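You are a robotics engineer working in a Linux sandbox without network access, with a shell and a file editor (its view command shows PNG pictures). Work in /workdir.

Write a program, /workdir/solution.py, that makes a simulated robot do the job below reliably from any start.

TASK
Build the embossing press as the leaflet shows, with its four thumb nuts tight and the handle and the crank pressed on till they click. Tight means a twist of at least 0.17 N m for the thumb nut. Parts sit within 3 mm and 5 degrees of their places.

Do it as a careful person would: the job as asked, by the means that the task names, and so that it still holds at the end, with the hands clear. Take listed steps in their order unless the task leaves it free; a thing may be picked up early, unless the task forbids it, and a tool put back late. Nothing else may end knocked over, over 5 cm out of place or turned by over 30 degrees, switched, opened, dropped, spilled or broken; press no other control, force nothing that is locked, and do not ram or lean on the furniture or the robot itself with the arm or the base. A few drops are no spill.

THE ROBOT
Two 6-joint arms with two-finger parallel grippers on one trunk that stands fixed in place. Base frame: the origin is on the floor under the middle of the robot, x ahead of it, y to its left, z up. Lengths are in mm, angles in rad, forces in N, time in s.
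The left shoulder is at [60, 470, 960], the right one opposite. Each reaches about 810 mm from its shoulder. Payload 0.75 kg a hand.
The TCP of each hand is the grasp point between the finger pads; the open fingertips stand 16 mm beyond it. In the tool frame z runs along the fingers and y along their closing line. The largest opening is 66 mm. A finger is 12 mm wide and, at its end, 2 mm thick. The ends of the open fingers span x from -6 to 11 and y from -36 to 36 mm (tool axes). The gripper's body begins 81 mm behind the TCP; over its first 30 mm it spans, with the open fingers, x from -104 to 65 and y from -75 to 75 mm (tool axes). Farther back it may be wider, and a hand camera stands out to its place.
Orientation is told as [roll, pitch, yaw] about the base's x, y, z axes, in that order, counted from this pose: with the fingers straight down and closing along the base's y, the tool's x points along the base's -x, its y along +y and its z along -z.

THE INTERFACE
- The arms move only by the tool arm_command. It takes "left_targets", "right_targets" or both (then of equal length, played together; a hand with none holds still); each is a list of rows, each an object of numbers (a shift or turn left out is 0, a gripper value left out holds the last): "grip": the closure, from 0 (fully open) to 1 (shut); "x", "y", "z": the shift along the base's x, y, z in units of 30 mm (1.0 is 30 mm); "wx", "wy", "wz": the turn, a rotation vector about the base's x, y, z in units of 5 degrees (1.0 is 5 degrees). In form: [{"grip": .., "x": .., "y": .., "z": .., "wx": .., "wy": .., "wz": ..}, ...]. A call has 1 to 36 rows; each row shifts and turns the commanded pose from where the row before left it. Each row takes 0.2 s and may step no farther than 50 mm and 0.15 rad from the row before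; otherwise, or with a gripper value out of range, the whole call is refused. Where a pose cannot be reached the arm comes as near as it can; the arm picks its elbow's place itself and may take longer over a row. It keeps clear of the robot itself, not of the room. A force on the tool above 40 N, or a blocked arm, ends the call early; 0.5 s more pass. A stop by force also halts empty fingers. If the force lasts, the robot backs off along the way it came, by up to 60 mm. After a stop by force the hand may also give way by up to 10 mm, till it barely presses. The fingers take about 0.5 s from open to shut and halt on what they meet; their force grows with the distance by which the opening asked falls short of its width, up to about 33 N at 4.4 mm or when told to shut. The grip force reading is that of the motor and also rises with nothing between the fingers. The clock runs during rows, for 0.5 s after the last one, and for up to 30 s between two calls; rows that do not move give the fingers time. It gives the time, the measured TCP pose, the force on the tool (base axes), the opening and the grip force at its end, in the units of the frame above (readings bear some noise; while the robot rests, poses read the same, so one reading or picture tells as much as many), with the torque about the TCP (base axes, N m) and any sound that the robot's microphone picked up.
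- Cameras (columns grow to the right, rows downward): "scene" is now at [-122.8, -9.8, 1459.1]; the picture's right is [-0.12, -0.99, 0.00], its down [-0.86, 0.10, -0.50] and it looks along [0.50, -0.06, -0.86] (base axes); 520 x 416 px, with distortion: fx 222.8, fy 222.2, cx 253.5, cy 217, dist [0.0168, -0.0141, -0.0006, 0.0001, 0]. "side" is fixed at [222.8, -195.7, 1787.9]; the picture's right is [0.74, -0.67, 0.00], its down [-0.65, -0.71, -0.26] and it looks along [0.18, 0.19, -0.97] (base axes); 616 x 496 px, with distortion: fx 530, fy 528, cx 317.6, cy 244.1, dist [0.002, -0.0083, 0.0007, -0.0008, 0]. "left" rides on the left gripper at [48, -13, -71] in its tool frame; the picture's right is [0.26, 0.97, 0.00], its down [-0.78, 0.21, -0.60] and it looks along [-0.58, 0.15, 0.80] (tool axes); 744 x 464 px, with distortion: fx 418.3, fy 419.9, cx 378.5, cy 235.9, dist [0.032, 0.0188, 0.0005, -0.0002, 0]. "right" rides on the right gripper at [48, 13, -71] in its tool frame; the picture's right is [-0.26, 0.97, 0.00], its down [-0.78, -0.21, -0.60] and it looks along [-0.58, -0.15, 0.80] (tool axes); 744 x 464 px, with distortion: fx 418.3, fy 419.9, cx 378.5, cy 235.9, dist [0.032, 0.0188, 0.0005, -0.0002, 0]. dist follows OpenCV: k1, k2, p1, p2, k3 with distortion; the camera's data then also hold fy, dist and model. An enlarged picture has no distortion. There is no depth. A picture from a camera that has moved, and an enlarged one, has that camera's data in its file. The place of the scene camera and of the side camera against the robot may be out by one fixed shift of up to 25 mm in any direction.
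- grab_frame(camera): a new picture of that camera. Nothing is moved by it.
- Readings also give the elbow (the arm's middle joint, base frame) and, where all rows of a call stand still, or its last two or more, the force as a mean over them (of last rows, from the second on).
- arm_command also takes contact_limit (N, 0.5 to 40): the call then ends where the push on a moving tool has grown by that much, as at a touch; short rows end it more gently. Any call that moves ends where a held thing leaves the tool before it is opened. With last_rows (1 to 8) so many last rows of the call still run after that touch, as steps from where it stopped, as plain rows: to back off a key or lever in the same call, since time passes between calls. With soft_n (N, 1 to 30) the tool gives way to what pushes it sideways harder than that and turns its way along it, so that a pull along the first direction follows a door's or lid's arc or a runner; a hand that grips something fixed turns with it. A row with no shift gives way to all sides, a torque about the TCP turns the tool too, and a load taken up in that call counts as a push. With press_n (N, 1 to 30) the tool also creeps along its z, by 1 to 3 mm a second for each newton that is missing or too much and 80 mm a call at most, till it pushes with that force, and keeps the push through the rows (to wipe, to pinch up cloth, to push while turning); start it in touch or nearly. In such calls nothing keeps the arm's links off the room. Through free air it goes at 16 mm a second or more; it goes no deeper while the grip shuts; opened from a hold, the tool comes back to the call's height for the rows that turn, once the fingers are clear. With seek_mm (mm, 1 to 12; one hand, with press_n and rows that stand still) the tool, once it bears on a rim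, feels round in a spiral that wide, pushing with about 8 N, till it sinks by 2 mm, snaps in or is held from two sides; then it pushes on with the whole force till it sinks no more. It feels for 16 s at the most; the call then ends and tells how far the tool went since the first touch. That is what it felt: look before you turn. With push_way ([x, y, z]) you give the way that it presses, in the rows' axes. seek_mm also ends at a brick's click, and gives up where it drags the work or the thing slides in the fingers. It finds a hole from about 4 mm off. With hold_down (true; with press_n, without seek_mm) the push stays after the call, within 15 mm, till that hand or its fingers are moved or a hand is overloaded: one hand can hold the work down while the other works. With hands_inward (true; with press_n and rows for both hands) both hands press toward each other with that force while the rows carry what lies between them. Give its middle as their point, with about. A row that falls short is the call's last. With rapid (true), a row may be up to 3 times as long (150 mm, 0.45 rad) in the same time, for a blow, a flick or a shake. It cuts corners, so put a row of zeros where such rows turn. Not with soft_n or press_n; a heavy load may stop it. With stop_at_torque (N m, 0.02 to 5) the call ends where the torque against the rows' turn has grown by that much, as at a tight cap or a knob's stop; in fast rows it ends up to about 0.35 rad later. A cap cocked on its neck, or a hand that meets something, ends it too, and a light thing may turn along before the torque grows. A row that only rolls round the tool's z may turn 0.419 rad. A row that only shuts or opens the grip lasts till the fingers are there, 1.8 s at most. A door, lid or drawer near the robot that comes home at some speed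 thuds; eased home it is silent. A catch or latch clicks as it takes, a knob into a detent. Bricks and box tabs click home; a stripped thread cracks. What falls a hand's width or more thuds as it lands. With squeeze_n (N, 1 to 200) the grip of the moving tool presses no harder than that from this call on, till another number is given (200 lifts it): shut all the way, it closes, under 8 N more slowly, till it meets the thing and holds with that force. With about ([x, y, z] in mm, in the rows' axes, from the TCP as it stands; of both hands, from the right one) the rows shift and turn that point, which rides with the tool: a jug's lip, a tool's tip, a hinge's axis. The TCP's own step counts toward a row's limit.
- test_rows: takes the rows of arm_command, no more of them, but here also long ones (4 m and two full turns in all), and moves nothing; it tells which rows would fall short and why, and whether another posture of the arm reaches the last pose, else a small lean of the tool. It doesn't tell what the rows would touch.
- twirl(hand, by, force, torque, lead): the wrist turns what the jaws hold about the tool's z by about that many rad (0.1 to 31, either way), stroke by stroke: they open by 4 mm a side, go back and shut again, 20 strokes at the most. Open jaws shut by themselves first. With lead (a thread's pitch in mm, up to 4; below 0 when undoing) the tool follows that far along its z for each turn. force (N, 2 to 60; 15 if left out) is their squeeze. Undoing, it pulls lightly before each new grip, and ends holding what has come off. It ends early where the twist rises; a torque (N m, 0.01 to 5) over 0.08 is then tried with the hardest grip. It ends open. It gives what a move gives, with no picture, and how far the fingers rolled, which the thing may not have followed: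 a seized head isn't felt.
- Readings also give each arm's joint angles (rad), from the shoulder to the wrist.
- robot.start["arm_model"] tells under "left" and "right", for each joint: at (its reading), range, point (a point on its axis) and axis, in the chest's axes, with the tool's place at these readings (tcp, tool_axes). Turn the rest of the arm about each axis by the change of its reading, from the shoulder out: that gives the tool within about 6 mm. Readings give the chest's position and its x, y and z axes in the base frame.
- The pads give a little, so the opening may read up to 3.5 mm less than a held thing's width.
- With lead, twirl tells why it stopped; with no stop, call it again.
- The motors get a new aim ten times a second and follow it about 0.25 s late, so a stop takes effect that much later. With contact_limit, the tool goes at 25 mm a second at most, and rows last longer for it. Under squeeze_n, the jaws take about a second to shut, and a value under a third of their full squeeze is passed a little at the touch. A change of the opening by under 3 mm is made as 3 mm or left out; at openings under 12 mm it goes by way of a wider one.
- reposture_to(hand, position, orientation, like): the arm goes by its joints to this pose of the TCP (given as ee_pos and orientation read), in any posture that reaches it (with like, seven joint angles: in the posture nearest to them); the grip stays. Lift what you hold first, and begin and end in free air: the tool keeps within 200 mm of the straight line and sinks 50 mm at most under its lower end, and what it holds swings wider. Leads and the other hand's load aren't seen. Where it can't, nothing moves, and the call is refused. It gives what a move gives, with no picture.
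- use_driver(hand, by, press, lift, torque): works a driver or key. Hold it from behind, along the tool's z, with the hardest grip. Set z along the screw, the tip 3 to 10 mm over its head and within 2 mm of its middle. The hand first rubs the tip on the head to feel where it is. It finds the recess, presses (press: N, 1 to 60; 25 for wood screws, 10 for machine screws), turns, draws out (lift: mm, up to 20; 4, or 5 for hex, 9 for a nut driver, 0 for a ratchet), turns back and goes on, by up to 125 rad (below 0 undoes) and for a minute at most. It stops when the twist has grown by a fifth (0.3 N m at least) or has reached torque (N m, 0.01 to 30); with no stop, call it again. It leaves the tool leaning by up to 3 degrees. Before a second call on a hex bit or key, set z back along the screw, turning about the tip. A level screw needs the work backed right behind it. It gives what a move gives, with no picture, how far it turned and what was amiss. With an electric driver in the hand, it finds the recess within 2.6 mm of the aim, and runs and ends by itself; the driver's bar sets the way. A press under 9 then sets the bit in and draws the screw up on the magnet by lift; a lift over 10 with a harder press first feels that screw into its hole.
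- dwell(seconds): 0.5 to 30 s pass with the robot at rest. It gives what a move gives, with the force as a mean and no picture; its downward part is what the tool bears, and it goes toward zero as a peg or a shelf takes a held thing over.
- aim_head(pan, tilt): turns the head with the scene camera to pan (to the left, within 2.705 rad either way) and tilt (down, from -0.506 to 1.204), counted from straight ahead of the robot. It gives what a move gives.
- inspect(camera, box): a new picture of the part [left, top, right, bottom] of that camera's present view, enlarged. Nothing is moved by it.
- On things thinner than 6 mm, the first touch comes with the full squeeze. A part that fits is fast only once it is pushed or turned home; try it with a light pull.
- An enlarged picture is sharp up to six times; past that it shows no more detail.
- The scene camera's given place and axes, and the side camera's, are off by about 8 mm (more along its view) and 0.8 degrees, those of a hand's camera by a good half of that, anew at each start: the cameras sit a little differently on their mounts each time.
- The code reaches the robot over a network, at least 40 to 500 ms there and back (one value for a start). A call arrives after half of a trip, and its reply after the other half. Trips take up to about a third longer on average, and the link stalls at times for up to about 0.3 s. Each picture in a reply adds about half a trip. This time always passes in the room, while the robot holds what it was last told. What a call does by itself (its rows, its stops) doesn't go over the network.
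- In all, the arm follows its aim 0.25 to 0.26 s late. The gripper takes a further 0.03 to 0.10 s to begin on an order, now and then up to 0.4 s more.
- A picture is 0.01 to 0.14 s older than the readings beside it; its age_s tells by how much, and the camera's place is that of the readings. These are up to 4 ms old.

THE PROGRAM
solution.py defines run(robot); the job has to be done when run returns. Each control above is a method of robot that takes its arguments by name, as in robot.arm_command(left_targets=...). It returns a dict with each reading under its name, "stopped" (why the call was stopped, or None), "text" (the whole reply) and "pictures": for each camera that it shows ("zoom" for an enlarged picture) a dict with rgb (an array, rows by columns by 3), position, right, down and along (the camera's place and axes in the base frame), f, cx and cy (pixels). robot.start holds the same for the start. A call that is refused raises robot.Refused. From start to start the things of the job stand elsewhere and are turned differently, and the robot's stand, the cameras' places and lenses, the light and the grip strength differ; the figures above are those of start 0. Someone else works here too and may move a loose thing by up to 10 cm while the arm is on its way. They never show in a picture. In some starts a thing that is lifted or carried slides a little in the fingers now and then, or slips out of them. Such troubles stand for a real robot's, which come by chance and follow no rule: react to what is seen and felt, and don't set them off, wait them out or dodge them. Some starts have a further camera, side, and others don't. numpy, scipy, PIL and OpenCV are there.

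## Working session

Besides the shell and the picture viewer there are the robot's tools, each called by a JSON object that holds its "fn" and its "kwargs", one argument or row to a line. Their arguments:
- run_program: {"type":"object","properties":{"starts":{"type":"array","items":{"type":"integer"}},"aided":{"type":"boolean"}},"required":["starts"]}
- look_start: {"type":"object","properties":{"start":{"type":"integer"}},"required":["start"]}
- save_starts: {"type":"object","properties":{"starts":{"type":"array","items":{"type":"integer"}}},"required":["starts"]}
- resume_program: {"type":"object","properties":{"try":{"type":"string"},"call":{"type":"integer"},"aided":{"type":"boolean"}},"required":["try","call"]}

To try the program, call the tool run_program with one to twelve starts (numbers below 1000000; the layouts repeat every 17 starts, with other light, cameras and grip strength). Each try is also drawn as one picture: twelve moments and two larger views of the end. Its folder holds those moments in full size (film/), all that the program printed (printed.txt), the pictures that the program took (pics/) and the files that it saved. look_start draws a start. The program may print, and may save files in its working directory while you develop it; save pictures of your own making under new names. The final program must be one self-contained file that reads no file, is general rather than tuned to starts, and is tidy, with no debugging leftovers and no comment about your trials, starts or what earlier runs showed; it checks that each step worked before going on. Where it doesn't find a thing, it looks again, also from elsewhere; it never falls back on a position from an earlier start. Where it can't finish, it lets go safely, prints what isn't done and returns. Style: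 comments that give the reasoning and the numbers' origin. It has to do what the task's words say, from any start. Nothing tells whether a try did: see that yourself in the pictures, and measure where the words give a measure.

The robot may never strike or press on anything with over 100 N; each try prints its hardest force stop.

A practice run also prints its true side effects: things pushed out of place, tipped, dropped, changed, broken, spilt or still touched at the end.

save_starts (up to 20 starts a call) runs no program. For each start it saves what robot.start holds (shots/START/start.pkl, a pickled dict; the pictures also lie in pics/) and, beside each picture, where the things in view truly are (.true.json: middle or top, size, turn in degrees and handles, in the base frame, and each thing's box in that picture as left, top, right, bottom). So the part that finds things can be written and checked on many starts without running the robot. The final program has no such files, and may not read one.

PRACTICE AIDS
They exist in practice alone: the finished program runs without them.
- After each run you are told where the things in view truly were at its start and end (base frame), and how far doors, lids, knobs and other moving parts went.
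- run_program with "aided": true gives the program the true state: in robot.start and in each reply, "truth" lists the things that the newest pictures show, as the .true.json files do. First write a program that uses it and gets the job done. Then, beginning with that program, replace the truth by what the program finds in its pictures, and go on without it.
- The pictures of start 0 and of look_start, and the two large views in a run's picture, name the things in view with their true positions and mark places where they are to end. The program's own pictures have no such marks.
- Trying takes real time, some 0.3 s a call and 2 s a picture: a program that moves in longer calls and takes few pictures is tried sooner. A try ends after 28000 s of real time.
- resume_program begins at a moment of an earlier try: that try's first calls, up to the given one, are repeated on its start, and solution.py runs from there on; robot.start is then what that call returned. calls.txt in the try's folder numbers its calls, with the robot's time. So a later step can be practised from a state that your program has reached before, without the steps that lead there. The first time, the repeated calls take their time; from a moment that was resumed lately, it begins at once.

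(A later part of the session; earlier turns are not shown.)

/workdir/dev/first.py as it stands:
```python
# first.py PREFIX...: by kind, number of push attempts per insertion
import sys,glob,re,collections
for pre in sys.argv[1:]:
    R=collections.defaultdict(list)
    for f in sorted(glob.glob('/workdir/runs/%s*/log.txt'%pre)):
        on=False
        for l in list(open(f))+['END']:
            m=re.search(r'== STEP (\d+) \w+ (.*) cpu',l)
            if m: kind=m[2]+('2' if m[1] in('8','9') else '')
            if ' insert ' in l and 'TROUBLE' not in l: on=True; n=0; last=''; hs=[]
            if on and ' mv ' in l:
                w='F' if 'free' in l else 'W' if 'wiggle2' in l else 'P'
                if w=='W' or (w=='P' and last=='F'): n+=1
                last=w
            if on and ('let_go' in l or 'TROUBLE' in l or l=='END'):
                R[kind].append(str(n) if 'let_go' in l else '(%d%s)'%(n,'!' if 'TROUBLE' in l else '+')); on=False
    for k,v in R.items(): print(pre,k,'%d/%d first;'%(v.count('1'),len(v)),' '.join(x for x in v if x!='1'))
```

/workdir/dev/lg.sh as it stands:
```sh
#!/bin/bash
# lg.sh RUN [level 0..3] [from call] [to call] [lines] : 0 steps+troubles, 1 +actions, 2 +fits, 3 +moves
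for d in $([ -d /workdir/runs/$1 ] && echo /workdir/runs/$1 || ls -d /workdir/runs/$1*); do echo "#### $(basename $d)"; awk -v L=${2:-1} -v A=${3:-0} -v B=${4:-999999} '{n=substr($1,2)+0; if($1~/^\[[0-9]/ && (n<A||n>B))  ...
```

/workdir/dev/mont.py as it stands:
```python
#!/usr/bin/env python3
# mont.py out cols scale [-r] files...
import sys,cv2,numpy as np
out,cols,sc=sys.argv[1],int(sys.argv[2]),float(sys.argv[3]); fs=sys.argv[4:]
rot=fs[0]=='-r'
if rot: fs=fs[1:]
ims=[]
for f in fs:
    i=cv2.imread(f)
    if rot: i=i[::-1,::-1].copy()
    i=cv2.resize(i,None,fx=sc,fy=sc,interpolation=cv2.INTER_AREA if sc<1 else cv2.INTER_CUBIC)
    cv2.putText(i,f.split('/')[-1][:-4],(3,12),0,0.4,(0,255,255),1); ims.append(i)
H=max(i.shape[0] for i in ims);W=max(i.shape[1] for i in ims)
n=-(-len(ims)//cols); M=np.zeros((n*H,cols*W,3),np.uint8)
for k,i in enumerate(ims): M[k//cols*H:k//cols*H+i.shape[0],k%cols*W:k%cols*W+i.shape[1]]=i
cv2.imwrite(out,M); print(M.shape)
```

{"fn": "run_program", "kwargs": {
  "starts": [37,49,50,62,1021,1026]
}}

```text
start 37: the program ran to its end; ended at 2544 s after 1350 calls; force stops 1, the hardest at 50 N; side effects: none; picture: runs/055_start37/film.png
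truly, at the start (base frame, mm): press base middle [468.0, -57.0, 795.0], turned -83.0 degrees; side frame middle [547.0, 339.0, 782.0], turned -89.0 degrees; side frame middle [548.0, 281.0, 782.0], turned -89.0 degrees; bronze bearing block middle [461.0, 338.0, 760.0], turned -89.0 degrees; bronze bearing block middle [462.0, 276.0, 760.0], turned -89.0 degrees; bronze bearing block middle [472.0, 228.0, 760.0], turned 93.0 degrees; bronze bearing block middle [375.0, 86.0, 754.0], turned 44.0 degrees; pressure pad middle [395.0, 337.0, 751.0], turned -89.0 degrees; pressure pad middle [396.0, 275.0, 751.0], turned -89.0 degrees; plain steel roller middle [577.0, -330.0, 762.0], turned -1.0 degrees; ribbed brass roller middle [521.0, -319.0, 762.0], turned -1.0 degrees; feed plate middle [349.0, -257.0, 766.0], turned -91.0 degrees; feed plate middle [337.0, -453.0, 764.0], turned -57.0 degrees; gear guard middle [550.0, 217.0, 784.0], turned -89.0 degrees; top bridge middle [442.0, -321.0, 759.0], turned -91.0 degrees; thumb nut middle [333.0, 336.0, 753.0], turned -89.0 degrees
truly, at the end (base frame, mm): press base middle [351.0, -11.0, 795.0], turned -121.0 degrees; side frame middle [312.0, -76.0, 792.0], turned -121.0 degrees; side frame middle [380.0, 39.0, 792.0], turned -121.0 degrees; bronze bearing block middle [381.0, 39.0, 776.0], turned 59.0 degrees; bronze bearing block middle [312.0, -76.0, 804.0], turned -121.0 degrees; bronze bearing block middle [380.0, 39.0, 804.0], turned -121.0 degrees; bronze bearing block middle [312.0, -76.0, 776.0], turned 59.0 degrees; pressure pad middle [381.0, 39.0, 823.0], turned -121.0 degrees; pressure pad middle [312.0, -76.0, 823.0], turned 59.0 degrees; plain steel roller middle [345.0, -22.0, 784.0], turned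 -31.0 degrees; ribbed brass roller middle [348.0, -14.0, 812.0], turned -31.0 degrees; feed plate middle [313.0, 1.0, 776.0], turned -121.0 degrees; feed plate middle [380.0, -39.0, 776.0], turned -121.0 degrees; gear guard middle [391.0, 56.0, 794.0], turned -121.0 degrees; top bridge middle [346.0, -20.0, 833.0], turned 59.0 degrees; thumb nut middle [335.0, -89.0, 844.0], turned -51.0 degrees
built

start 49: the program ran to its end; ended at 2967 s after 1751 calls; force stops 0; side effects: none; picture: runs/055_start49/film.png
truly, at the start (base frame, mm): press base middle [431.0, -12.0, 795.0], turned 76.0 degrees; side frame middle [545.0, 347.0, 782.0], turned -91.0 degrees; side frame middle [544.0, 289.0, 782.0], turned -91.0 degrees; bronze bearing block middle [459.0, 349.0, 760.0], turned -91.0 degrees; bronze bearing block middle [458.0, 287.0, 760.0], turned -91.0 degrees; bronze bearing block middle [457.0, 225.0, 760.0], turned -91.0 degrees; bronze bearing block middle [456.0, 163.0, 760.0], turned -91.0 degrees; pressure pad middle [393.0, 350.0, 751.0], turned -91.0 degrees; pressure pad middle [392.0, 288.0, 751.0], turned -91.0 degrees; plain steel roller middle [561.0, -305.0, 762.0], turned -1.0 degrees; ribbed brass roller middle [505.0, -294.0, 762.0], turned -1.0 degrees; feed plate middle [342.0, -301.0, 766.0], turned -89.0 degrees; feed plate middle [343.0, -424.0, 764.0], turned 17.0 degrees; gear guard middle [543.0, 225.0, 784.0], turned -91.0 degrees; top bridge middle [426.0, -296.0, 759.0], turned -91.0 degrees; thumb nut middle [331.0, 351.0, 753.0], turned -91.0 degrees
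truly, at the end (base frame, mm): press base middle [409.0, -37.0, 795.0], turned -122.0 degrees; side frame middle [369.0, -101.0, 792.0], turned -122.0 degrees; side frame middle [439.0, 12.0, 792.0], turned -122.0 degrees; bronze bearing block middle [369.0, -102.0, 776.0], turned 58.0 degrees; bronze bearing block middle [439.0, 12.0, 776.0], turned 58.0 degrees; bronze bearing block middle [439.0, 13.0, 804.0], turned 58.0 degrees; bronze bearing block middle [368.0, -102.0, 804.0], turned -122.0 degrees; pressure pad middle [369.0, -101.0, 823.0], turned 58.0 degrees; pressure pad middle [440.0, 12.0, 823.0], turned -122.0 degrees; plain steel roller middle [402.0, -48.0, 784.0], turned -32.0 degrees; ribbed brass roller middle [407.0, -39.0, 812.0], turned 148.0 degrees; feed plate middle [438.0, -66.0, 776.0], turned 58.0 degrees; feed plate middle [371.0, -25.0, 776.0], turned 58.0 degrees; gear guard middle [451.0, 29.0, 794.0], turned -122.0 degrees; top bridge middle [404.0, -46.0, 833.0], turned 58.0 degrees; thumb nut middle [392.0, -115.0, 844.0], turned -60.0 degrees
built

start 50: the program ran to its end; ended at 2830 s after 1644 calls; force stops 0; side effects: none; picture: runs/055_start50/film.png
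truly, at the start (base frame, mm): press base middle [433.0, -138.0, 795.0], turned 29.0 degrees; side frame middle [555.0, 242.0, 782.0], turned -89.0 degrees; side frame middle [556.0, 184.0, 782.0], turned -89.0 degrees; bronze bearing block middle [454.0, 245.0, 760.0], turned 39.0 degrees; bronze bearing block middle [470.0, 179.0, 760.0], turned -89.0 degrees; bronze bearing block middle [471.0, 117.0, 760.0], turned -89.0 degrees; bronze bearing block middle [473.0, 55.0, 760.0], turned -89.0 degrees; pressure pad middle [403.0, 239.0, 751.0], turned -89.0 degrees; pressure pad middle [404.0, 177.0, 751.0], turned -89.0 degrees; plain steel roller middle [575.0, -429.0, 762.0], turned -3.0 degrees; ribbed brass roller middle [520.0, -417.0, 762.0], turned -3.0 degrees; feed plate middle [313.0, -353.0, 764.0], turned 47.0 degrees; feed plate middle [335.0, -535.0, 764.0], turned -53.0 degrees; gear guard middle [557.0, 119.0, 784.0], turned -89.0 degrees; top bridge middle [440.0, -417.0, 759.0], turned -93.0 degrees; thumb nut middle [341.0, 238.0, 753.0], turned -89.0 degrees
truly, at the end (base frame, mm): press base middle [389.0, -97.0, 795.0], turned -123.0 degrees; side frame middle [348.0, -160.0, 792.0], turned -123.0 degrees; side frame middle [421.0, -48.0, 792.0], turned -123.0 degrees; bronze bearing block middle [421.0, -48.0, 804.0], turned -123.0 degrees; bronze bearing block middle [348.0, -160.0, 776.0], turned -123.0 degrees; bronze bearing block middle [422.0, -48.0, 776.0], turned -123.0 degrees; bronze bearing block middle [348.0, -160.0, 804.0], turned 57.0 degrees; pressure pad middle [421.0, -48.0, 823.0], turned 57.0 degrees; pressure pad middle [348.0, -160.0, 823.0], turned -123.0 degrees; plain steel roller middle [383.0, -107.0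, 784.0], turned -33.0 degrees; ribbed brass roller middle [387.0, -99.0, 812.0], turned -33.0 degrees; feed plate middle [352.0, -83.0, 776.0], turned 57.0 degrees; feed plate middle [417.0, -125.0, 776.0], turned -123.0 degrees; gear guard middle [433.0, -31.0, 794.0], turned -124.0 degrees; top bridge middle [384.0, -105.0, 833.0], turned 57.0 degrees; thumb nut middle [370.0, -174.0, 844.0], turned -65.0 degrees
built

start 62: the program ran to its end; ended at 1395 s after 732 calls; force stops 0; side effects: none; picture: runs/055_start62/film.png
truly, at the start (base frame, mm): press base middle [502.0, -18.0, 795.0], turned 122.0 degrees; side frame middle [653.0, 342.0, 782.0], turned -90.0 degrees; side frame middle [653.0, 284.0, 782.0], turned -90.0 degrees; bronze bearing block middle [567.0, 343.0, 760.0], turned -90.0 degrees; bronze bearing block middle [543.0, 283.0, 760.0], turned 2.0 degrees; bronze bearing block middle [567.0, 219.0, 760.0], turned -90.0 degrees; bronze bearing block middle [578.0, 166.0, 760.0], turned -57.0 degrees; pressure pad middle [501.0, 343.0, 751.0], turned -90.0 degrees; pressure pad middle [501.0, 281.0, 751.0], turned -90.0 degrees; plain steel roller middle [676.0, -335.0, 762.0], turned 0.0 degrees; ribbed brass roller middle [620.0, -326.0, 762.0], turned 0.0 degrees; feed plate middle [406.0, -273.0, 764.0], turned 28.0 degrees; feed plate middle [440.0, -475.0, 760.0], turned -4.0 degrees; gear guard middle [653.0, 220.0, 784.0], turned -90.0 degrees; top bridge middle [541.0, -330.0, 759.0], turned -90.0 degrees; thumb nut middle [439.0, 343.0, 753.0], turned -90.0 degrees
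truly, at the end (base frame, mm): press base middle [457.0, 12.0, 795.0], turned -138.0 degrees; side frame middle [500.0, 51.0, 792.0], turned -138.0 degrees; side frame middle [402.0, -40.0, 792.0], turned -138.0 degrees; bronze bearing block middle [501.0, 50.0, 804.0], turned -137.0 degrees; bronze bearing block middle [500.0, 50.0, 776.0], turned 42.0 degrees; bronze bearing block middle [401.0, -39.0, 776.0], turned -138.0 degrees; bronze bearing block middle [402.0, -40.0, 804.0], turned -137.0 degrees; pressure pad middle [402.0, -40.0, 823.0], turned -137.0 degrees; pressure pad middle [500.0, 50.0, 823.0], turned -137.0 degrees; plain steel roller middle [448.0, 2.0, 784.0], turned 132.0 degrees; ribbed brass roller middle [454.0, 7.0, 812.0], turned -47.0 degrees; feed plate middle [425.0, 35.0, 776.0], turned -138.0 degrees; feed plate middle [489.0, -321.0, 778.0], turned -7.0 degrees; gear guard middle [515.0, 65.0, 794.0], turned -138.0 degrees; top bridge middle [535.0, -330.0, 759.0], turned -90.0 degrees; thumb nut middle [437.0, 343.0, 753.0], turned -90.0 degrees
FAILED the guard and the feed plates the feed plate is nowhere to be seen

start 1021: the program ran to its end; ended at 3190 s after 2601 calls; force stops 0; side effects: none; picture: runs/055_start1021/film.png
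truly, at the start (base frame, mm): press base middle [580.0, -70.0, 795.0], turned -90.0 degrees; side frame middle [659.0, 300.0, 782.0], turned -90.0 degrees; side frame middle [659.0, 242.0, 782.0], turned -90.0 degrees; bronze bearing block middle [594.0, 293.0, 760.0], turned -177.0 degrees; bronze bearing block middle [573.0, 239.0, 760.0], turned -90.0 degrees; bronze bearing block middle [572.0, 177.0, 760.0], turned -90.0 degrees; bronze bearing block middle [479.0, 35.0, 754.0], turned -134.0 degrees; pressure pad middle [526.0, 293.0, 751.0], turned -158.0 degrees; pressure pad middle [507.0, 240.0, 751.0], turned -90.0 degrees; plain steel roller middle [668.0, -394.0, 762.0], turned -5.0 degrees; ribbed brass roller middle [613.0, -379.0, 762.0], turned -5.0 degrees; feed plate middle [445.0, -307.0, 766.0], turned -95.0 degrees; feed plate middle [435.0, -430.0, 766.0], turned -95.0 degrees; gear guard middle [658.0, 177.0, 784.0], turned -90.0 degrees; top bridge middle [534.0, -377.0, 759.0], turned -95.0 degrees; thumb nut middle [445.0, 302.0, 753.0], turned -90.0 degrees
truly, at the end (base frame, mm): press base middle [499.0, -36.0, 795.0], turned -143.0 degrees; side frame middle [545.0, -1.0, 792.0], turned -143.0 degrees; side frame middle [439.0, -81.0, 792.0], turned -143.0 degrees; bronze bearing block middle [438.0, -81.0, 776.0], turned -143.0 degrees; bronze bearing block middle [438.0, -81.0, 804.0], turned -143.0 degrees; bronze bearing block middle [545.0, 0.0, 804.0], turned -143.0 degrees; bronze bearing block middle [546.0, -1.0, 776.0], turned 37.0 degrees; pressure pad middle [545.0, 0.0, 823.0], turned -143.0 degrees; pressure pad middle [439.0, -81.0, 823.0], turned -143.0 degrees; plain steel roller middle [490.0, -44.0, 784.0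], turned 127.0 degrees; ribbed brass roller middle [495.0, -38.0, 812.0], turned 127.0 degrees; feed plate middle [515.0, -73.0, 776.0], turned -143.0 degrees; feed plate middle [469.0, -10.0, 776.0], turned -143.0 degrees; gear guard middle [562.0, 11.0, 794.0], turned -143.0 degrees; top bridge middle [492.0, -41.0, 833.0], turned -143.0 degrees; thumb nut middle [529.0, 19.0, 844.0], turned -41.0 degrees
built

start 1026: the program ran to its end; ended at 2827 s after 1564 calls; force stops 0; side effects: none; picture: runs/055_start1026/film.png
truly, at the start (base frame, mm): press base middle [480.0, -58.0, 795.0], turned -125.0 degrees; side frame middle [602.0, 352.0, 782.0], turned -88.0 degrees; side frame middle [605.0, 294.0, 782.0], turned -88.0 degrees; bronze bearing block middle [516.0, 350.0, 760.0], turned -88.0 degrees; bronze bearing block middle [519.0, 288.0, 760.0], turned -88.0 degrees; bronze bearing block middle [516.0, 242.0, 760.0], turned -56.0 degrees; bronze bearing block middle [443.0, 98.0, 754.0], turned -55.0 degrees; pressure pad middle [450.0, 347.0, 751.0], turned -88.0 degrees; pressure pad middle [453.0, 285.0, 751.0], turned -88.0 degrees; plain steel roller middle [627.0, -332.0, 762.0], turned 3.0 degrees; ribbed brass roller middle [571.0, -325.0, 762.0], turned 3.0 degrees; feed plate middle [395.0, -277.0, 766.0], turned -87.0 degrees; feed plate middle [401.0, -400.0, 766.0], turned -87.0 degrees; gear guard middle [607.0, 230.0, 784.0], turned -88.0 degrees; top bridge middle [492.0, -334.0, 759.0], turned -87.0 degrees; thumb nut middle [388.0, 345.0, 753.0], turned -88.0 degrees
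truly, at the end (base frame, mm): press base middle [416.0, 4.0, 795.0], turned -135.0 degrees; side frame middle [362.0, -48.0, 792.0], turned -135.0 degrees; side frame middle [456.0, 46.0, 792.0], turned -135.0 degrees; bronze bearing block middle [456.0, 46.0, 804.0], turned -135.0 degrees; bronze bearing block middle [361.0, -48.0, 776.0], turned -135.0 degrees; bronze bearing block middle [456.0, 46.0, 776.0], turned -135.0 degrees; bronze bearing block middle [361.0, -48.0, 804.0], turned -135.0 degrees; pressure pad middle [361.0, -48.0, 823.0], turned -135.0 degrees; pressure pad middle [456.0, 46.0, 823.0], turned 45.0 degrees; plain steel roller middle [406.0, -3.0, 784.0], turned 135.0 degrees; ribbed brass roller middle [412.0, 3.0, 812.0], turned -45.0 degrees; feed plate middle [437.0, -30.0, 776.0], turned 45.0 degrees; feed plate middle [382.0, 26.0, 776.0], turned 45.0 degrees; gear guard middle [471.0, 60.0, 794.0], turned -135.0 degrees; top bridge middle [409.0, -3.0, 833.0], turned -135.0 degrees; thumb nut middle [438.0, 63.0, 844.0], turned 0.0 degrees
built
```

```bash
cd /workdir; dev/lg.sh 055 0 0 9999 70 | grep -v "STEP\|OFF\|OOR\|heard: snap" | cut -c1-130
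```

```text
#### 055_start1021
[2279 2689s] !! the left arm doesn't reach @ mount>fetch>take>close_on>slide
[2413 2919s] !! the crank isn't where it should be @ snap_on>mount>fetch>take>close_on>lose
[2596 3181s] == DONE cpu 191
#### 055_start1026
[770 1358s] !! stopped in row 2 (left hand): the held thing left the tool @ screw_down>grip>call
[1559 2816s] == DONE cpu 162
#### 055_start37
[522 938s] !! the guard has turned in the fingers or left them @ mount>insert>centre>slide>play>send>call
[1347 2537s] == DONE cpu 167
#### 055_start49
[248 456s] !! the fingers missed the block @ mount>fetch>take>close_on
[863 1460s] !! stopped in row 2 (right hand): the held thing left the tool @ screw_down>grip>call
[1559 2620s] !! the crank has slid in the fingers @ snap_on>mount>insert
[1593 2681s] !! the right arm doesn't reach @ snap_on>mount>insert>centre>slide
[1668 2827s] !! the left arm doesn't reach @ snap_on>mount>fetch>take>close_on>slide
[1684 2856s] !! the fingers missed the handle @ snap_on>mount>fetch>take>close_on
[1746 2953s] == DONE cpu 185
#### 055_start50
[462 757s] !! the left arm doesn't reach @ mount>insert>travel
[666 1096s] !! the left arm doesn't reach @ mount>insert>centre>slide
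[1640 2816s] == DONE cpu 157
#### 055_start62
[191 358s] !! stopped in row 7 (left hand): the held thing left the tool @ mount>fetch>take>lift>slide>play>send>call
[617 1131s] ! arm_command stopped in row 10 (right hand): the held thing left the tool heard: thud | stopped in row 10 (right hand
[617 1131s] !! stopped in row 10 (right hand): the held thing left the tool @ mount>insert>travel>follow>keep_to>play>send>call
[646 1192s] !! the feed plate is nowhere to be seen @ mount>find_lost>refind
[667 1238s] !! the feed plate is nowhere to be seen @ mount>find_lost>refind
[686 1282s] !! the feed plate is nowhere to be seen @ mount>find_lost>refind
[707 1333s] !! the feed plate is nowhere to be seen @ mount>find_lost>refind
[728 1384s] !! the feed plate is nowhere to be seen @ mount>find_lost>refind
[728 1384s] == FAILED the feed plate is nowhere to be seen
```

```bash
cd /workdir && python dev/first.py 055 | cut -c1-220
```

```text
055 frame 5/12 first; 2 3 2 2 3 3 2
055 block 9/12 first; 4 4 2
055 steel roller 4/6 first; 2 3
055 block2 8/13 first; 3 2 3 2 (0!)
055 brass roller 4/6 first; 2 4
055 pad 8/12 first; 5 3 2 2
055 guard 4/8 first; 12 (0!) (0!) 3
055 feed plate 10/12 first; 3 (0!)
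055 bridge 4/5 first; 3
055 nut 16/20 first; 2 3 2 2
055 crank 1/7 first; 2 2 2 (0!) (0!) 2
055 handle 5/5 first; 
```

```bash
cd /workdir && dev/lg.sh 055_start62 2 596 670 90 | cut -c1-200; ls runs/055_start62 | head -30; ls runs/055_start62/film
```

```text
#### 055_start62
[596 1089s] fit l base q 0.79 n 113 d [0.5 -0 0.1 -0 -0.1 0]
[596 1089s] fit r base q 0.99 n 26 d [0.4 -0.2 0.3 0 -0 -0]
[596 1089s] fit l frame q 0.93 n 109 d [-0 -0.1 -0.1 -0 0 0]
[596 1089s] fit l frame q 0.88 n 89 d [-0.1 -0.1 -0 0 -0 -0]
[596 1089s] fit r frame q 0.91 n 67 d [-0 0.1 0.3 0 0 0.1]
[596 1089s] fit l guard q 0.83 n 97 d [-0.1 0.1 -0 -0.1 -0 -0]
[596 1089s] fit l feed plate q 0.90 n 180 d [0.3 0.4 0.3 0.1 0 -0]
[596 1089s] fit r feed plate q 0.93 n 108 d [-0.1 -0.1 -0.1 -0.1 -0 0]
[596 1089s] study True rel [0.1 0 14.4] h 14.4 tilt 3.8 yaw -0.0 F[2 1 2] w43.7
[600 1094s] fit l base q 0.92 n 63 d [0.2 0.1 -0 0 -0 -0]
[600 1094s] fit l frame q 0.95 n 109 d [-0.1 0 -0 0 0 0]
[600 1094s] fit l frame q 0.84 n 38 d [-0 -0 -0 -0 -0 -0]
[600 1094s] fit r frame q 0.96 n 45 d [-0.3 0.2 0.2 0 -0 0.1]
[600 1094s] fit l guard q 0.85 n 97 d [-0 0.1 0 -0 -0 -0.1]
[600 1094s] fit l feed plate q 0.91 n 175 d [-0.1 0.2 0.1 0.1 0.1 0.2]
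[600 1094s] fit r feed plate q 0.94 n 109 d [-0.1 -0.2 -0.3 -0 0 -0.1]
[600 1094s] study True rel [-0.5 -0.5 4.5] h 4.5 tilt 4.1 yaw -0.1 F[-5 -8 1] w43.7
[600 1094s] let_go right F[-5 -8 1] w43.7
[607 1104s] fit l base q 0.93 n 64 d [0.1 0.1 -0 0 -0 -0]
[607 1104s] fit r base q 0.92 n 101 d [0.5 -0.2 -0.2 0 -0.1 -0.1]
[607 1104s] fit l frame q 0.94 n 109 d [0.1 -0 0 0 0 -0]
[607 1104s] fit l frame q 0.92 n 46 d [1 -0.3 -0 -0 -0 0.1]
[607 1104s] fit r frame q 0.84 n 109 d [0.4 -0.1 0 0 -0 0.1]
[607 1104s] fit l guard q 0.85 n 97 d [-0.2 0 0 0 0 -0.1]
[607 1104s] fit l feed plate q 0.93 n 177 d [-0.4 0.5 -0.3 0.2 0.3 -0]
[607 1104s] fit r feed plate q 1.00 n 104 d [-0 0.3 0 -0 -0 -0]
[607 1104s] study True rel [-0.3 -0.8 -0.2] h -0.2 tilt 0.3 yaw -0.1 F[1 4 1] w65.8
[607 1104s] == STEP 15 mount feed plate cpu 99
[607 1104s] take feed plate10 right lean 19 sw 0 at [447.3 -480.8 760] room 17.7
[610 1117s] fit r feed plate q 0.90 n 115 d [2.8 0.8 3 0.5 -0.3 0.1]
[614 1124s] shut want 44.7 F[-2 0 1] w43.7 miss [0.9 0.9 0.5 0.3 -0 0.3]
[616 1127s] fit r feed plate q 0.91 n 110 d [0.8 1.2 -0.7 0 -0.1 0.2]
[616 1127s] insert right lean 23
[617 1131s] ! arm_command stopped in row 10 (right hand): the held thing left the tool heard: thud | stopped in row 10 (right hand): the held thing left the tool; the com
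[617 1131s] !! stopped in row 10 (right hand): the held thing left the tool @ mount>insert>travel>follow>keep_to>play>send>call
[619 1133s] let_go right F[1 1 -2] w0.0
[624 1140s] refind base0 [467.4 8.7 795]
[626 1147s] OFF left q [16.9 -18.7 103.6 -1.8 95.8 20.2] d [-0.9 -0.5 2.5 0.8 -1.7 -0.1] F[0 -0 -1] w66.0
[629 1150s] fit s base q 0.83 n 265 d [-1 -0.2 0 -0 0 0]
[629 1150s] found [466.8 8.6 795] up [0 -0 1]
[629 1150s] refind feed plate10 [521.2 -369 925.3]
[630 1150s] fit s feed plate q 0.31 n 196 d [9.3 1 0.1 -0 0 -4.8]
[631 1150s] search feed plate ['1.07@[484 -317]', '1.06@[484 -317]']
[634 1150s] search feed plate ['1.08@[781 -385]', '0.82@[773 242]', '0.69@[841 218]']
[634 1150s] search feed plate ['1.14@[485 -317]', '1.09@[778 -417]', '1.09@[778 -417]', '1.07@[775 -503]', '1.08@[775 -503]']
[636 1162s] search feed plate ['0.82@[517 -313]', '1.20@[774 -413]', '0.72@[694 -48]', '0.97@[401 -198]', '0.98@[400 -224]']
[638 1167s] search feed plate ['0.78@[767 197]', '0.95@[571 83]', '0.87@[564 99]', '0.82@[765 195]']
[640 1175s] search feed plate ['0.84@[655 384]', '0.87@[638 386]', '0.86@[619 384]', '0.84@[661 381]']
[644 1186s] search feed plate ['1.13@[499 -289]', '1.01@[507 -289]', '1.10@[776 -431]', '1.10@[776 -431]']
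[646 1192s] search feed plate ['1.03@[778 -416]', '0.83@[472 -288]', '1.06@[758 -378]', '0.83@[471 -288]', '0.83@[471 -287]']
[646 1192s] !! the feed plate is nowhere to be seen @ mount>find_lost>refind
[648 1197s] refind base0 [466.8 8.6 795]
[651 1202s] fit s base q 0.83 n 267 d [-0 -0 0 -0 -0 -0]
[651 1202s] found [466.7 8.6 795] up [0 -0 1]
[651 1202s] refind feed plate10 [521.2 -369 -9219.5]
[652 1202s] search feed plate ['1.06@[484 -317]', '1.07@[484 -317]']
[655 1202s] search feed plate ['1.08@[781 -385]', '0.84@[773 242]', '0.70@[841 218]']
[655 1202s] search feed plate ['1.15@[509 -330]', '1.08@[759 -378]', '1.06@[779 -417]', '1.08@[775 -503]', '1.08@[775 -503]']
[657 1212s] search feed plate ['1.16@[505 -323]', '1.13@[786 -421]', '1.16@[505 -323]', '0.97@[475 -157]', '1.01@[768 -507]']
[659 1218s] search feed plate ['0.82@[640 79]', '1.00@[863 189]', '0.81@[641 79]']
[663 1228s] search feed plate ['0.86@[580 555]', '0.94@[555 555]', '0.75@[634 554]']
[665 1232s] search feed plate ['1.21@[500 -296]', '1.08@[778 -432]', '1.13@[777 -431]']
[667 1238s] search feed plate ['1.06@[511 -323]', '1.10@[779 -417]', '1.11@[780 -417]', '0.85@[469 -277]', '1.01@[507 -322]']
[667 1238s] !! the feed plate is nowhere to be seen @ mount>find_lost>refind
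[669 1242s] refind base0 [466.7 8.6 795]
calls.txt
film
film.png
log.txt
o
pics
printed.txt
replies.pkl
solution.py
state138.pkl
state184.pkl
state191.pkl
state22.pkl
state242.pkl
state290.pkl
state331.pkl
state36.pkl
state373.pkl
state413.pkl
state448.pkl
state484.pkl
state518.pkl
state572.pkl
state607.pkl
state617.pkl
state646.pkl
state667.pkl
state686.pkl
state707.pkl
state728.pkl
00_0s.png
01_30s.png
02_103s.png
03_149s.png
04_210s.png
05_330s.png
06_453s.png
07_714s.png
08_837s.png
09_981s.png
10_1223s.png
11_1395s.png
```

```bash
cd /workdir && cat src/h_survey.py; grep -n "RESTS" -A12 src/b_shapes.py | head -60
```

```text
# ----------------------------------------------------------------------------------------------
# Finding things whose place isn't known: colour patches suggest places, the outline in colour
# picks the likely turns, and the edges decide.
# ----------------------------------------------------------------------------------------------

# The colour by which a kind is spotted, and about how wide (mm) that patch is.
MARKS = {"base": ("teal", 130), "tray": ("wood", 250), "frame": ("teal", 40), "guard": ("red", 35),
         "bridge": ("teal", 65), "feed plate": ("white", 50), "brass roller": ("brass", 35),
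         "steel roller": ("white", 16), "crank": ("red", 18), "block": ("bronze", 32), "nut": ("yellow", 23),
         "handle": ("black", 24), "pad": ("black", 24)}
RAISED = {"bridge": 9, "steel roller": 1, "brass roller": 1}      # by their holders on the tray
WORKPLACE = np.array([(x, y, TABLE) for x in (220, 830) for y in (-640, 600)])     # as far as the arms reach


class Survey(Sight):
    def __init__(self, robot):
        super().__init__(robot)
        self.head = self.base = self.table = None
        self.trays = []

    def on_table(self, points, margin=0.0):
        inside = ((points[..., :2] > WORKPLACE[0, :2]) & (points[..., :2] < WORKPLACE[-1, :2])).all(-1)
        return inside if self.table is None else inside & (apply(inv(self.table.T), points)[..., 0] > margin)

    def ground(self, points):
        """The height of what lies under these points, and whether that is one plain surface."""
        for tray_ in self.trays:
            local = apply(inv(tray_.T), points)[:, :2]
            beyond = (np.abs(local) - (155, 130)).max(1)
            if beyond.min() < 3:
                plain = beyond.max() < -6 and all(norm(local - s.middle[:2]).min() > 15 for s in tray_.solids[5:])
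                return TABLE + TRAY_FLOOR * (beyond < 0).mean(), plain
        return TABLE, True

    def leeway(self, solids, T, across, yaw):
        """The doubt about a shape that lies at about T. One end may lie on a tray's rim, 10 mm over the table."""
        corners = apply(T, corners_of(solids))
        level, plain = self.ground(corners)
        if plain or solids[0].colour == "wood":
            return spread(across, 0.3, 0.2, yaw)
        return spread(across, 3, (TABLE + 10 - level) / norm(corners - corners.mean(0)).max() / DEG, yaw)

    def search(self, view, kind, count, rests=1, thing=None):
        """Poses at which the view shows a thing of this kind that isn't known yet, with scores up to 2."""
        view.T = view.camera.T
        colour, width = MARKS[kind]
        solids = SHAPES[kind] + [s for p in self.parts if thing and p.holder is thing for s in placed(p.solids, p.local)]
        screens = self.in_front(view, thing)
        colours = Colours(view, screens)
        floor = view.on_level(np.mgrid[:view.size[0], :view.size[1]].T, TABLE + 10)
        scale = view.f / norm(floor[view.size[1] // 2, view.size[0] // 2] - view.eye)
        mark = corners_of([s for s in solids if s.colour == colour])
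        reach = int(0.8 * scale * norm(mark - mark.mean(0)).max())
        found = []
        for pixel in colours.patches(colour, width * scale, self.on_table(floor, -10), count + 4):
            guesses = []
            level = self.ground(floor[None, pixel[1], pixel[0]])[0]
            level += RAISED.get(kind, 0) * (level > TABLE)
            for up in RESTS.get(kind, [Z])[:rests]:
                period = 360 / len(LIKE.get(kind, [0])) if abs(up[2]) == 1 else 360
                for yaw in np.arange(0, period, 30 if period < 90 else 7.5) * DEG:
                    T = resting(kind, up, Z * level, yaw)
                    spot = apply(T, mark.mean(0))
                    guesses.append(colours.match(solids, shifted(T, view.on_level(pixel, spot[2]) - spot), reach))
            guesses.sort(key=lambda guess: -guess[0])
            guesses = [guess for guess in guesses[:40] if guess[0] > max(0.38, guesses[0][0] - 0.15)]
            if guesses:
                near = near_sight(view, screens, apply(guesses[0][1], corners_of(solids)))
                guesses.sort(key=lambda guess: -guess[0] - 2 * rough_fit(view, solids, guess[1], near, 6)[2])
                found.append(max((self.weigh(view, colours, solids, T, near) for _, T in guesses[:2 + rests]),
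                                 key=lambda weighed: weighed[0]))
        return found

    def weigh(self, view, colours, solids, T, screens):
        """Fit a guess to the edges, and score it by edges and colours."""
        doubt = self.leeway(solids, T, 5, 3) + self.belief.doubt(Thing(None, T), view.camera)
        fit = locate(view, solids, T, doubt, screens, 6)
        return fit.quality + colours.match(solids, fit.T)[0], fit.T, T

    def best_found(self, views, kind, count, rests=1, thing=None):
        """Of what the views show, the best few that don't overlap: each with its view, fit and guess."""
        found = [(score, view, T, guess) for view in views for score, T, guess in self.search(view, kind, count, rests, thing)]
        chosen = []
        for score, view, T, guess in sorted(found, key=lambda f: -f[0]):
            if score > (1.25 if kind in ("nut", "feed plate") else 1.1) and all(gap(SHAPES[kind], T, cloud(placed(SHAPES[kind], c[1]), 3)) > 3
                                    or norm(T[:3, 3] - c[1][:3, 3]) > 0.8 * MARKS[kind][1] for c in chosen):
                chosen.append((view, T, guess))
        return chosen[:count]

    def adopt(self, thing, view, T, guess):
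        """Take a found pose for the thing, and learn from the view about both the thing and the camera."""
        doubt = self.leeway(thing.solids, guess, 60, 20)
        self.belief.put(thing, guess, doubt)
        doubt = self.belief.doubt(thing, view.camera)
        fit = refine(view, thing.solids, T, guess, doubt, self.screens(view, thing), spread(1, 1, 1, 1))
        fit.T = view.camera.T @ inv(view.T) @ fit.T
        self.belief.learn(thing, view.camera, fit)
        return thing

    def new_part(self, kind, T=np.eye(4), cov=np.eye(6)):
        self.parts.append(self.belief.add(Thing(kind, T), cov))
        return self.parts[-1]

    def of_kind(self, kind):
        return [part for part in self.parts if part.kind == kind]

    def take_stock(self, views, wanted, rests=1):
        """Find the wanted things that aren't known yet."""
        for kind, count in wanted.items():
            missing = count - len(self.of_kind(kind))
            if missing > 0:
                for found in self.best_found(views, kind, missing, max(rests, 2 * (kind == "handle"))):
                    self.adopt(self.new_part(kind), *found)

    def furniture(self, tiles, wide):
        """Find the two trays, and from them the table's near edge and the leaflet behind them."""
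        self.take_stock(tiles, {"tray": 2})
        self.trays = sorted(self.of_kind("tray"), key=lambda t: -t.T[1, 3])
        if len(self.trays) < 2:
            raise Trouble("the trays aren't both in sight")
        for tray_ in self.trays:
            tray_.local = flat_pose(*tray_.T[:3, 3], wrap(yaw_of(tray_.T), np.pi))
        self.trays[0].kind = "small parts' tray"
        self.trays[0].solids = SHAPES[self.trays[0].kind]
        between = pose(np.mean([t.T[:3, 3] for t in self.trays], axis=0))
        self.table = self.new_part("table", shifted(between, -X * 205), spread(12, 0.01, 0.01, 1))
        self.see(tiles[1:2], self.table)
        self.see([wide], self.new_part("leaflet", shifted(between, X * 220), spread(25, 0.1, 0.1, 4)))
82:RESTS = {"frame": [Z, X, Y, -Z], "block": [Z, -Z, X, Y], "pad": [Z, X, Y], "nut": [Z, -Z, X],
83-         "crank": [Y, -Y, (0.92, 0, 0.4)], "guard": [Z, X, -X, (0, 0.98, 0.2), (0, -0.98, 0.2)],
84-         "feed plate": [Z, -Z, (0, 0.9, 0.42), (0.975, 0, 0.22)], "handle": [Y, Z, -Z]}
85-# The turns after which a part is as before.
86-HALF_TURNS = [np.eye(4), turn(Z * np.pi)]
87-LIKE = {"tray": HALF_TURNS, "frame": HALF_TURNS, "block": HALF_TURNS, "pad": HALF_TURNS, "feed plate": HALF_TURNS,
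88-        "bridge": HALF_TURNS, "handle": HALF_TURNS, "nut": [turn(Z * k * np.pi / 6) for k in range(12)]}
89-
90-
91-def corners_of(solids):
92-    return np.concatenate([s.corners for s in solids])
93-
94-
```

```bash
cd /workdir && ls runs/055_start62/pics | awk -F_ '$1>=626 && $1<=668' | tr '\n' ' '; cat dev/pic.sh; grep -n "def refind" -B22 -A48 src/i_plan.py
```

```text
628_zoom.json 628_zoom.png 634_zoom.json 634_zoom.png 639_zoom.json 639_zoom.png 640_zoom.json 640_zoom.png 646_zoom.json 646_zoom.png 647_zoom.json 647_zoom.png 649_zoom.json 649_zoom.png 650_zoom.json 650_zoom.png 653_zoom.json 653_zoom.png 654_zoom.json 654_zoom.png 661_zoom.json 661_zoom.png 662_zoom.json 662_zoom.png 665_zoom.json 665_zoom.png #!/bin/bash
# pic.sh RUN cols scale call... : montage of the pictures taken at those calls -> v/a.png
d=$(ls -d /workdir/runs/$1 /workdir/runs/$1* 2>/dev/null|head -1); c=$2; s=$3; shift 3
python - $d $c $s "$@" <<'P'
import sys,glob,os,subprocess
d=sys.argv[1]; calls=[int(l.split()[0]) for l in open(d+'/calls.txt') if 'inspect' in l or 'grab_frame' in l]
fs=sorted([f for f in glob.glob(d+'/pics/*.png') if not os.path.basename(f).startswith('000')],key=lambda f:int(os.path.basename(f).split('_')[0]))
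m=dict(zip(calls[::-1],fs[::-1]))
subprocess.run(['python','/workdir/dev/mont.py','/workdir/v/a.png',sys.argv[2],sys.argv[3]]+[m[int(c)] for c in sys.argv[4:]])
P
260-            self.take_stock(views, KIT, rests)
261-        for kind, count in KIT.items():     # what is hidden now is looked for when its turn comes
262-            for _ in range(count - len(self.of_kind(kind))):
263-                self.new_part(kind, shifted(self.trays[0].T, NOWHERE)).lost = True
264-
265-    def calibrate(self):
266-        """Views of the base from several postures tell the joints' zero errors."""
267-        self.find_lost("base")
268-        for arm in self.arms:
269-            for roll, lean in ((0, 0), (1.2, 0.3), (-1.2, 0)):
270-                self.look_down(arm, apply(self.base.T, Z * 30), 290, roll, lean)
271-                self.check_base(arm)
272-            self.park(arm)
273-
274-    def check_base(self, arm, *moves):
275-        if not self.see([arm.camera.look()], self.base, *moves):
276-            self.lose(self.base)
277-
278-    def lose(self, part):
279-        part.lost = True
280-        raise Trouble(f"the {part.kind} isn't where it should be")
281-
282:    def refind(self, part):
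283-        """Look for a part that isn't where it was thought to be: round that place, then all over
284-        the table, then with the hands' cameras behind the press and the trays' tall parts."""
285-        for arm in self.arms:
286-            self.park(arm)
287-        was = np.r_[part.middle[:2], TABLE + 20]
288-        if part.misses > 1 or not (part.middle[2] > TABLE and self.glance(self.head, part, NUDGED)):
289-            self.belief.put(part, pose(was + NOWHERE), np.eye(6))
290-            found = next((f for views in self.searching_views(was, part.misses)
291-                          for f in self.best_found(views, part.kind, 1, 5, part)), None)
292-            if found is None:
293-                raise Trouble(f"the {part.kind} is nowhere to be seen")
294-            self.adopt(part, *found)
295-        part.lost, self.vouched = False, part
296-
297-    def searching_views(self, place, misses):
298-        def from_above(point):
299-            arm = min(self.arms, key=lambda a: norm(a.chain.shoulder - point) + 1000 * (a.held is not None))
300-            with suppress(Trouble):
301-                self.look_down(arm, point, 360, self.chance.uniform(-1, 1), self.chance.uniform(0, 0.5))
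302-                yield [arm.camera.look()]
303-
304-        if misses > 1:      # what the head's camera shows has misled already
305-            yield from from_above(place)
306-        for arm in self.arms:
307-            self.park(arm)
308-        yield [self.head.look(place[None], 130)]
309-        yield self.tiles()
310-        behind = [apply(tray_.T, (70, side * 70, 20)) for tray_ in self.trays for side in SIDES]
311-        for point in (place, np.r_[self.base.T[:2, 3] + (110, 0), TABLE], *behind):
312-            yield from from_above(point)
313-
314-    def find_lost(self, kind):
315-        for part in self.parts:
316-            if part.lost and part.kind in ("base", kind):
317-                self.refind(part)
```

```bash
cd /workdir && dev/pic.sh 055_start62 2 0.9 631 636 644 665
```

```text
(832, 1340, 3)
```

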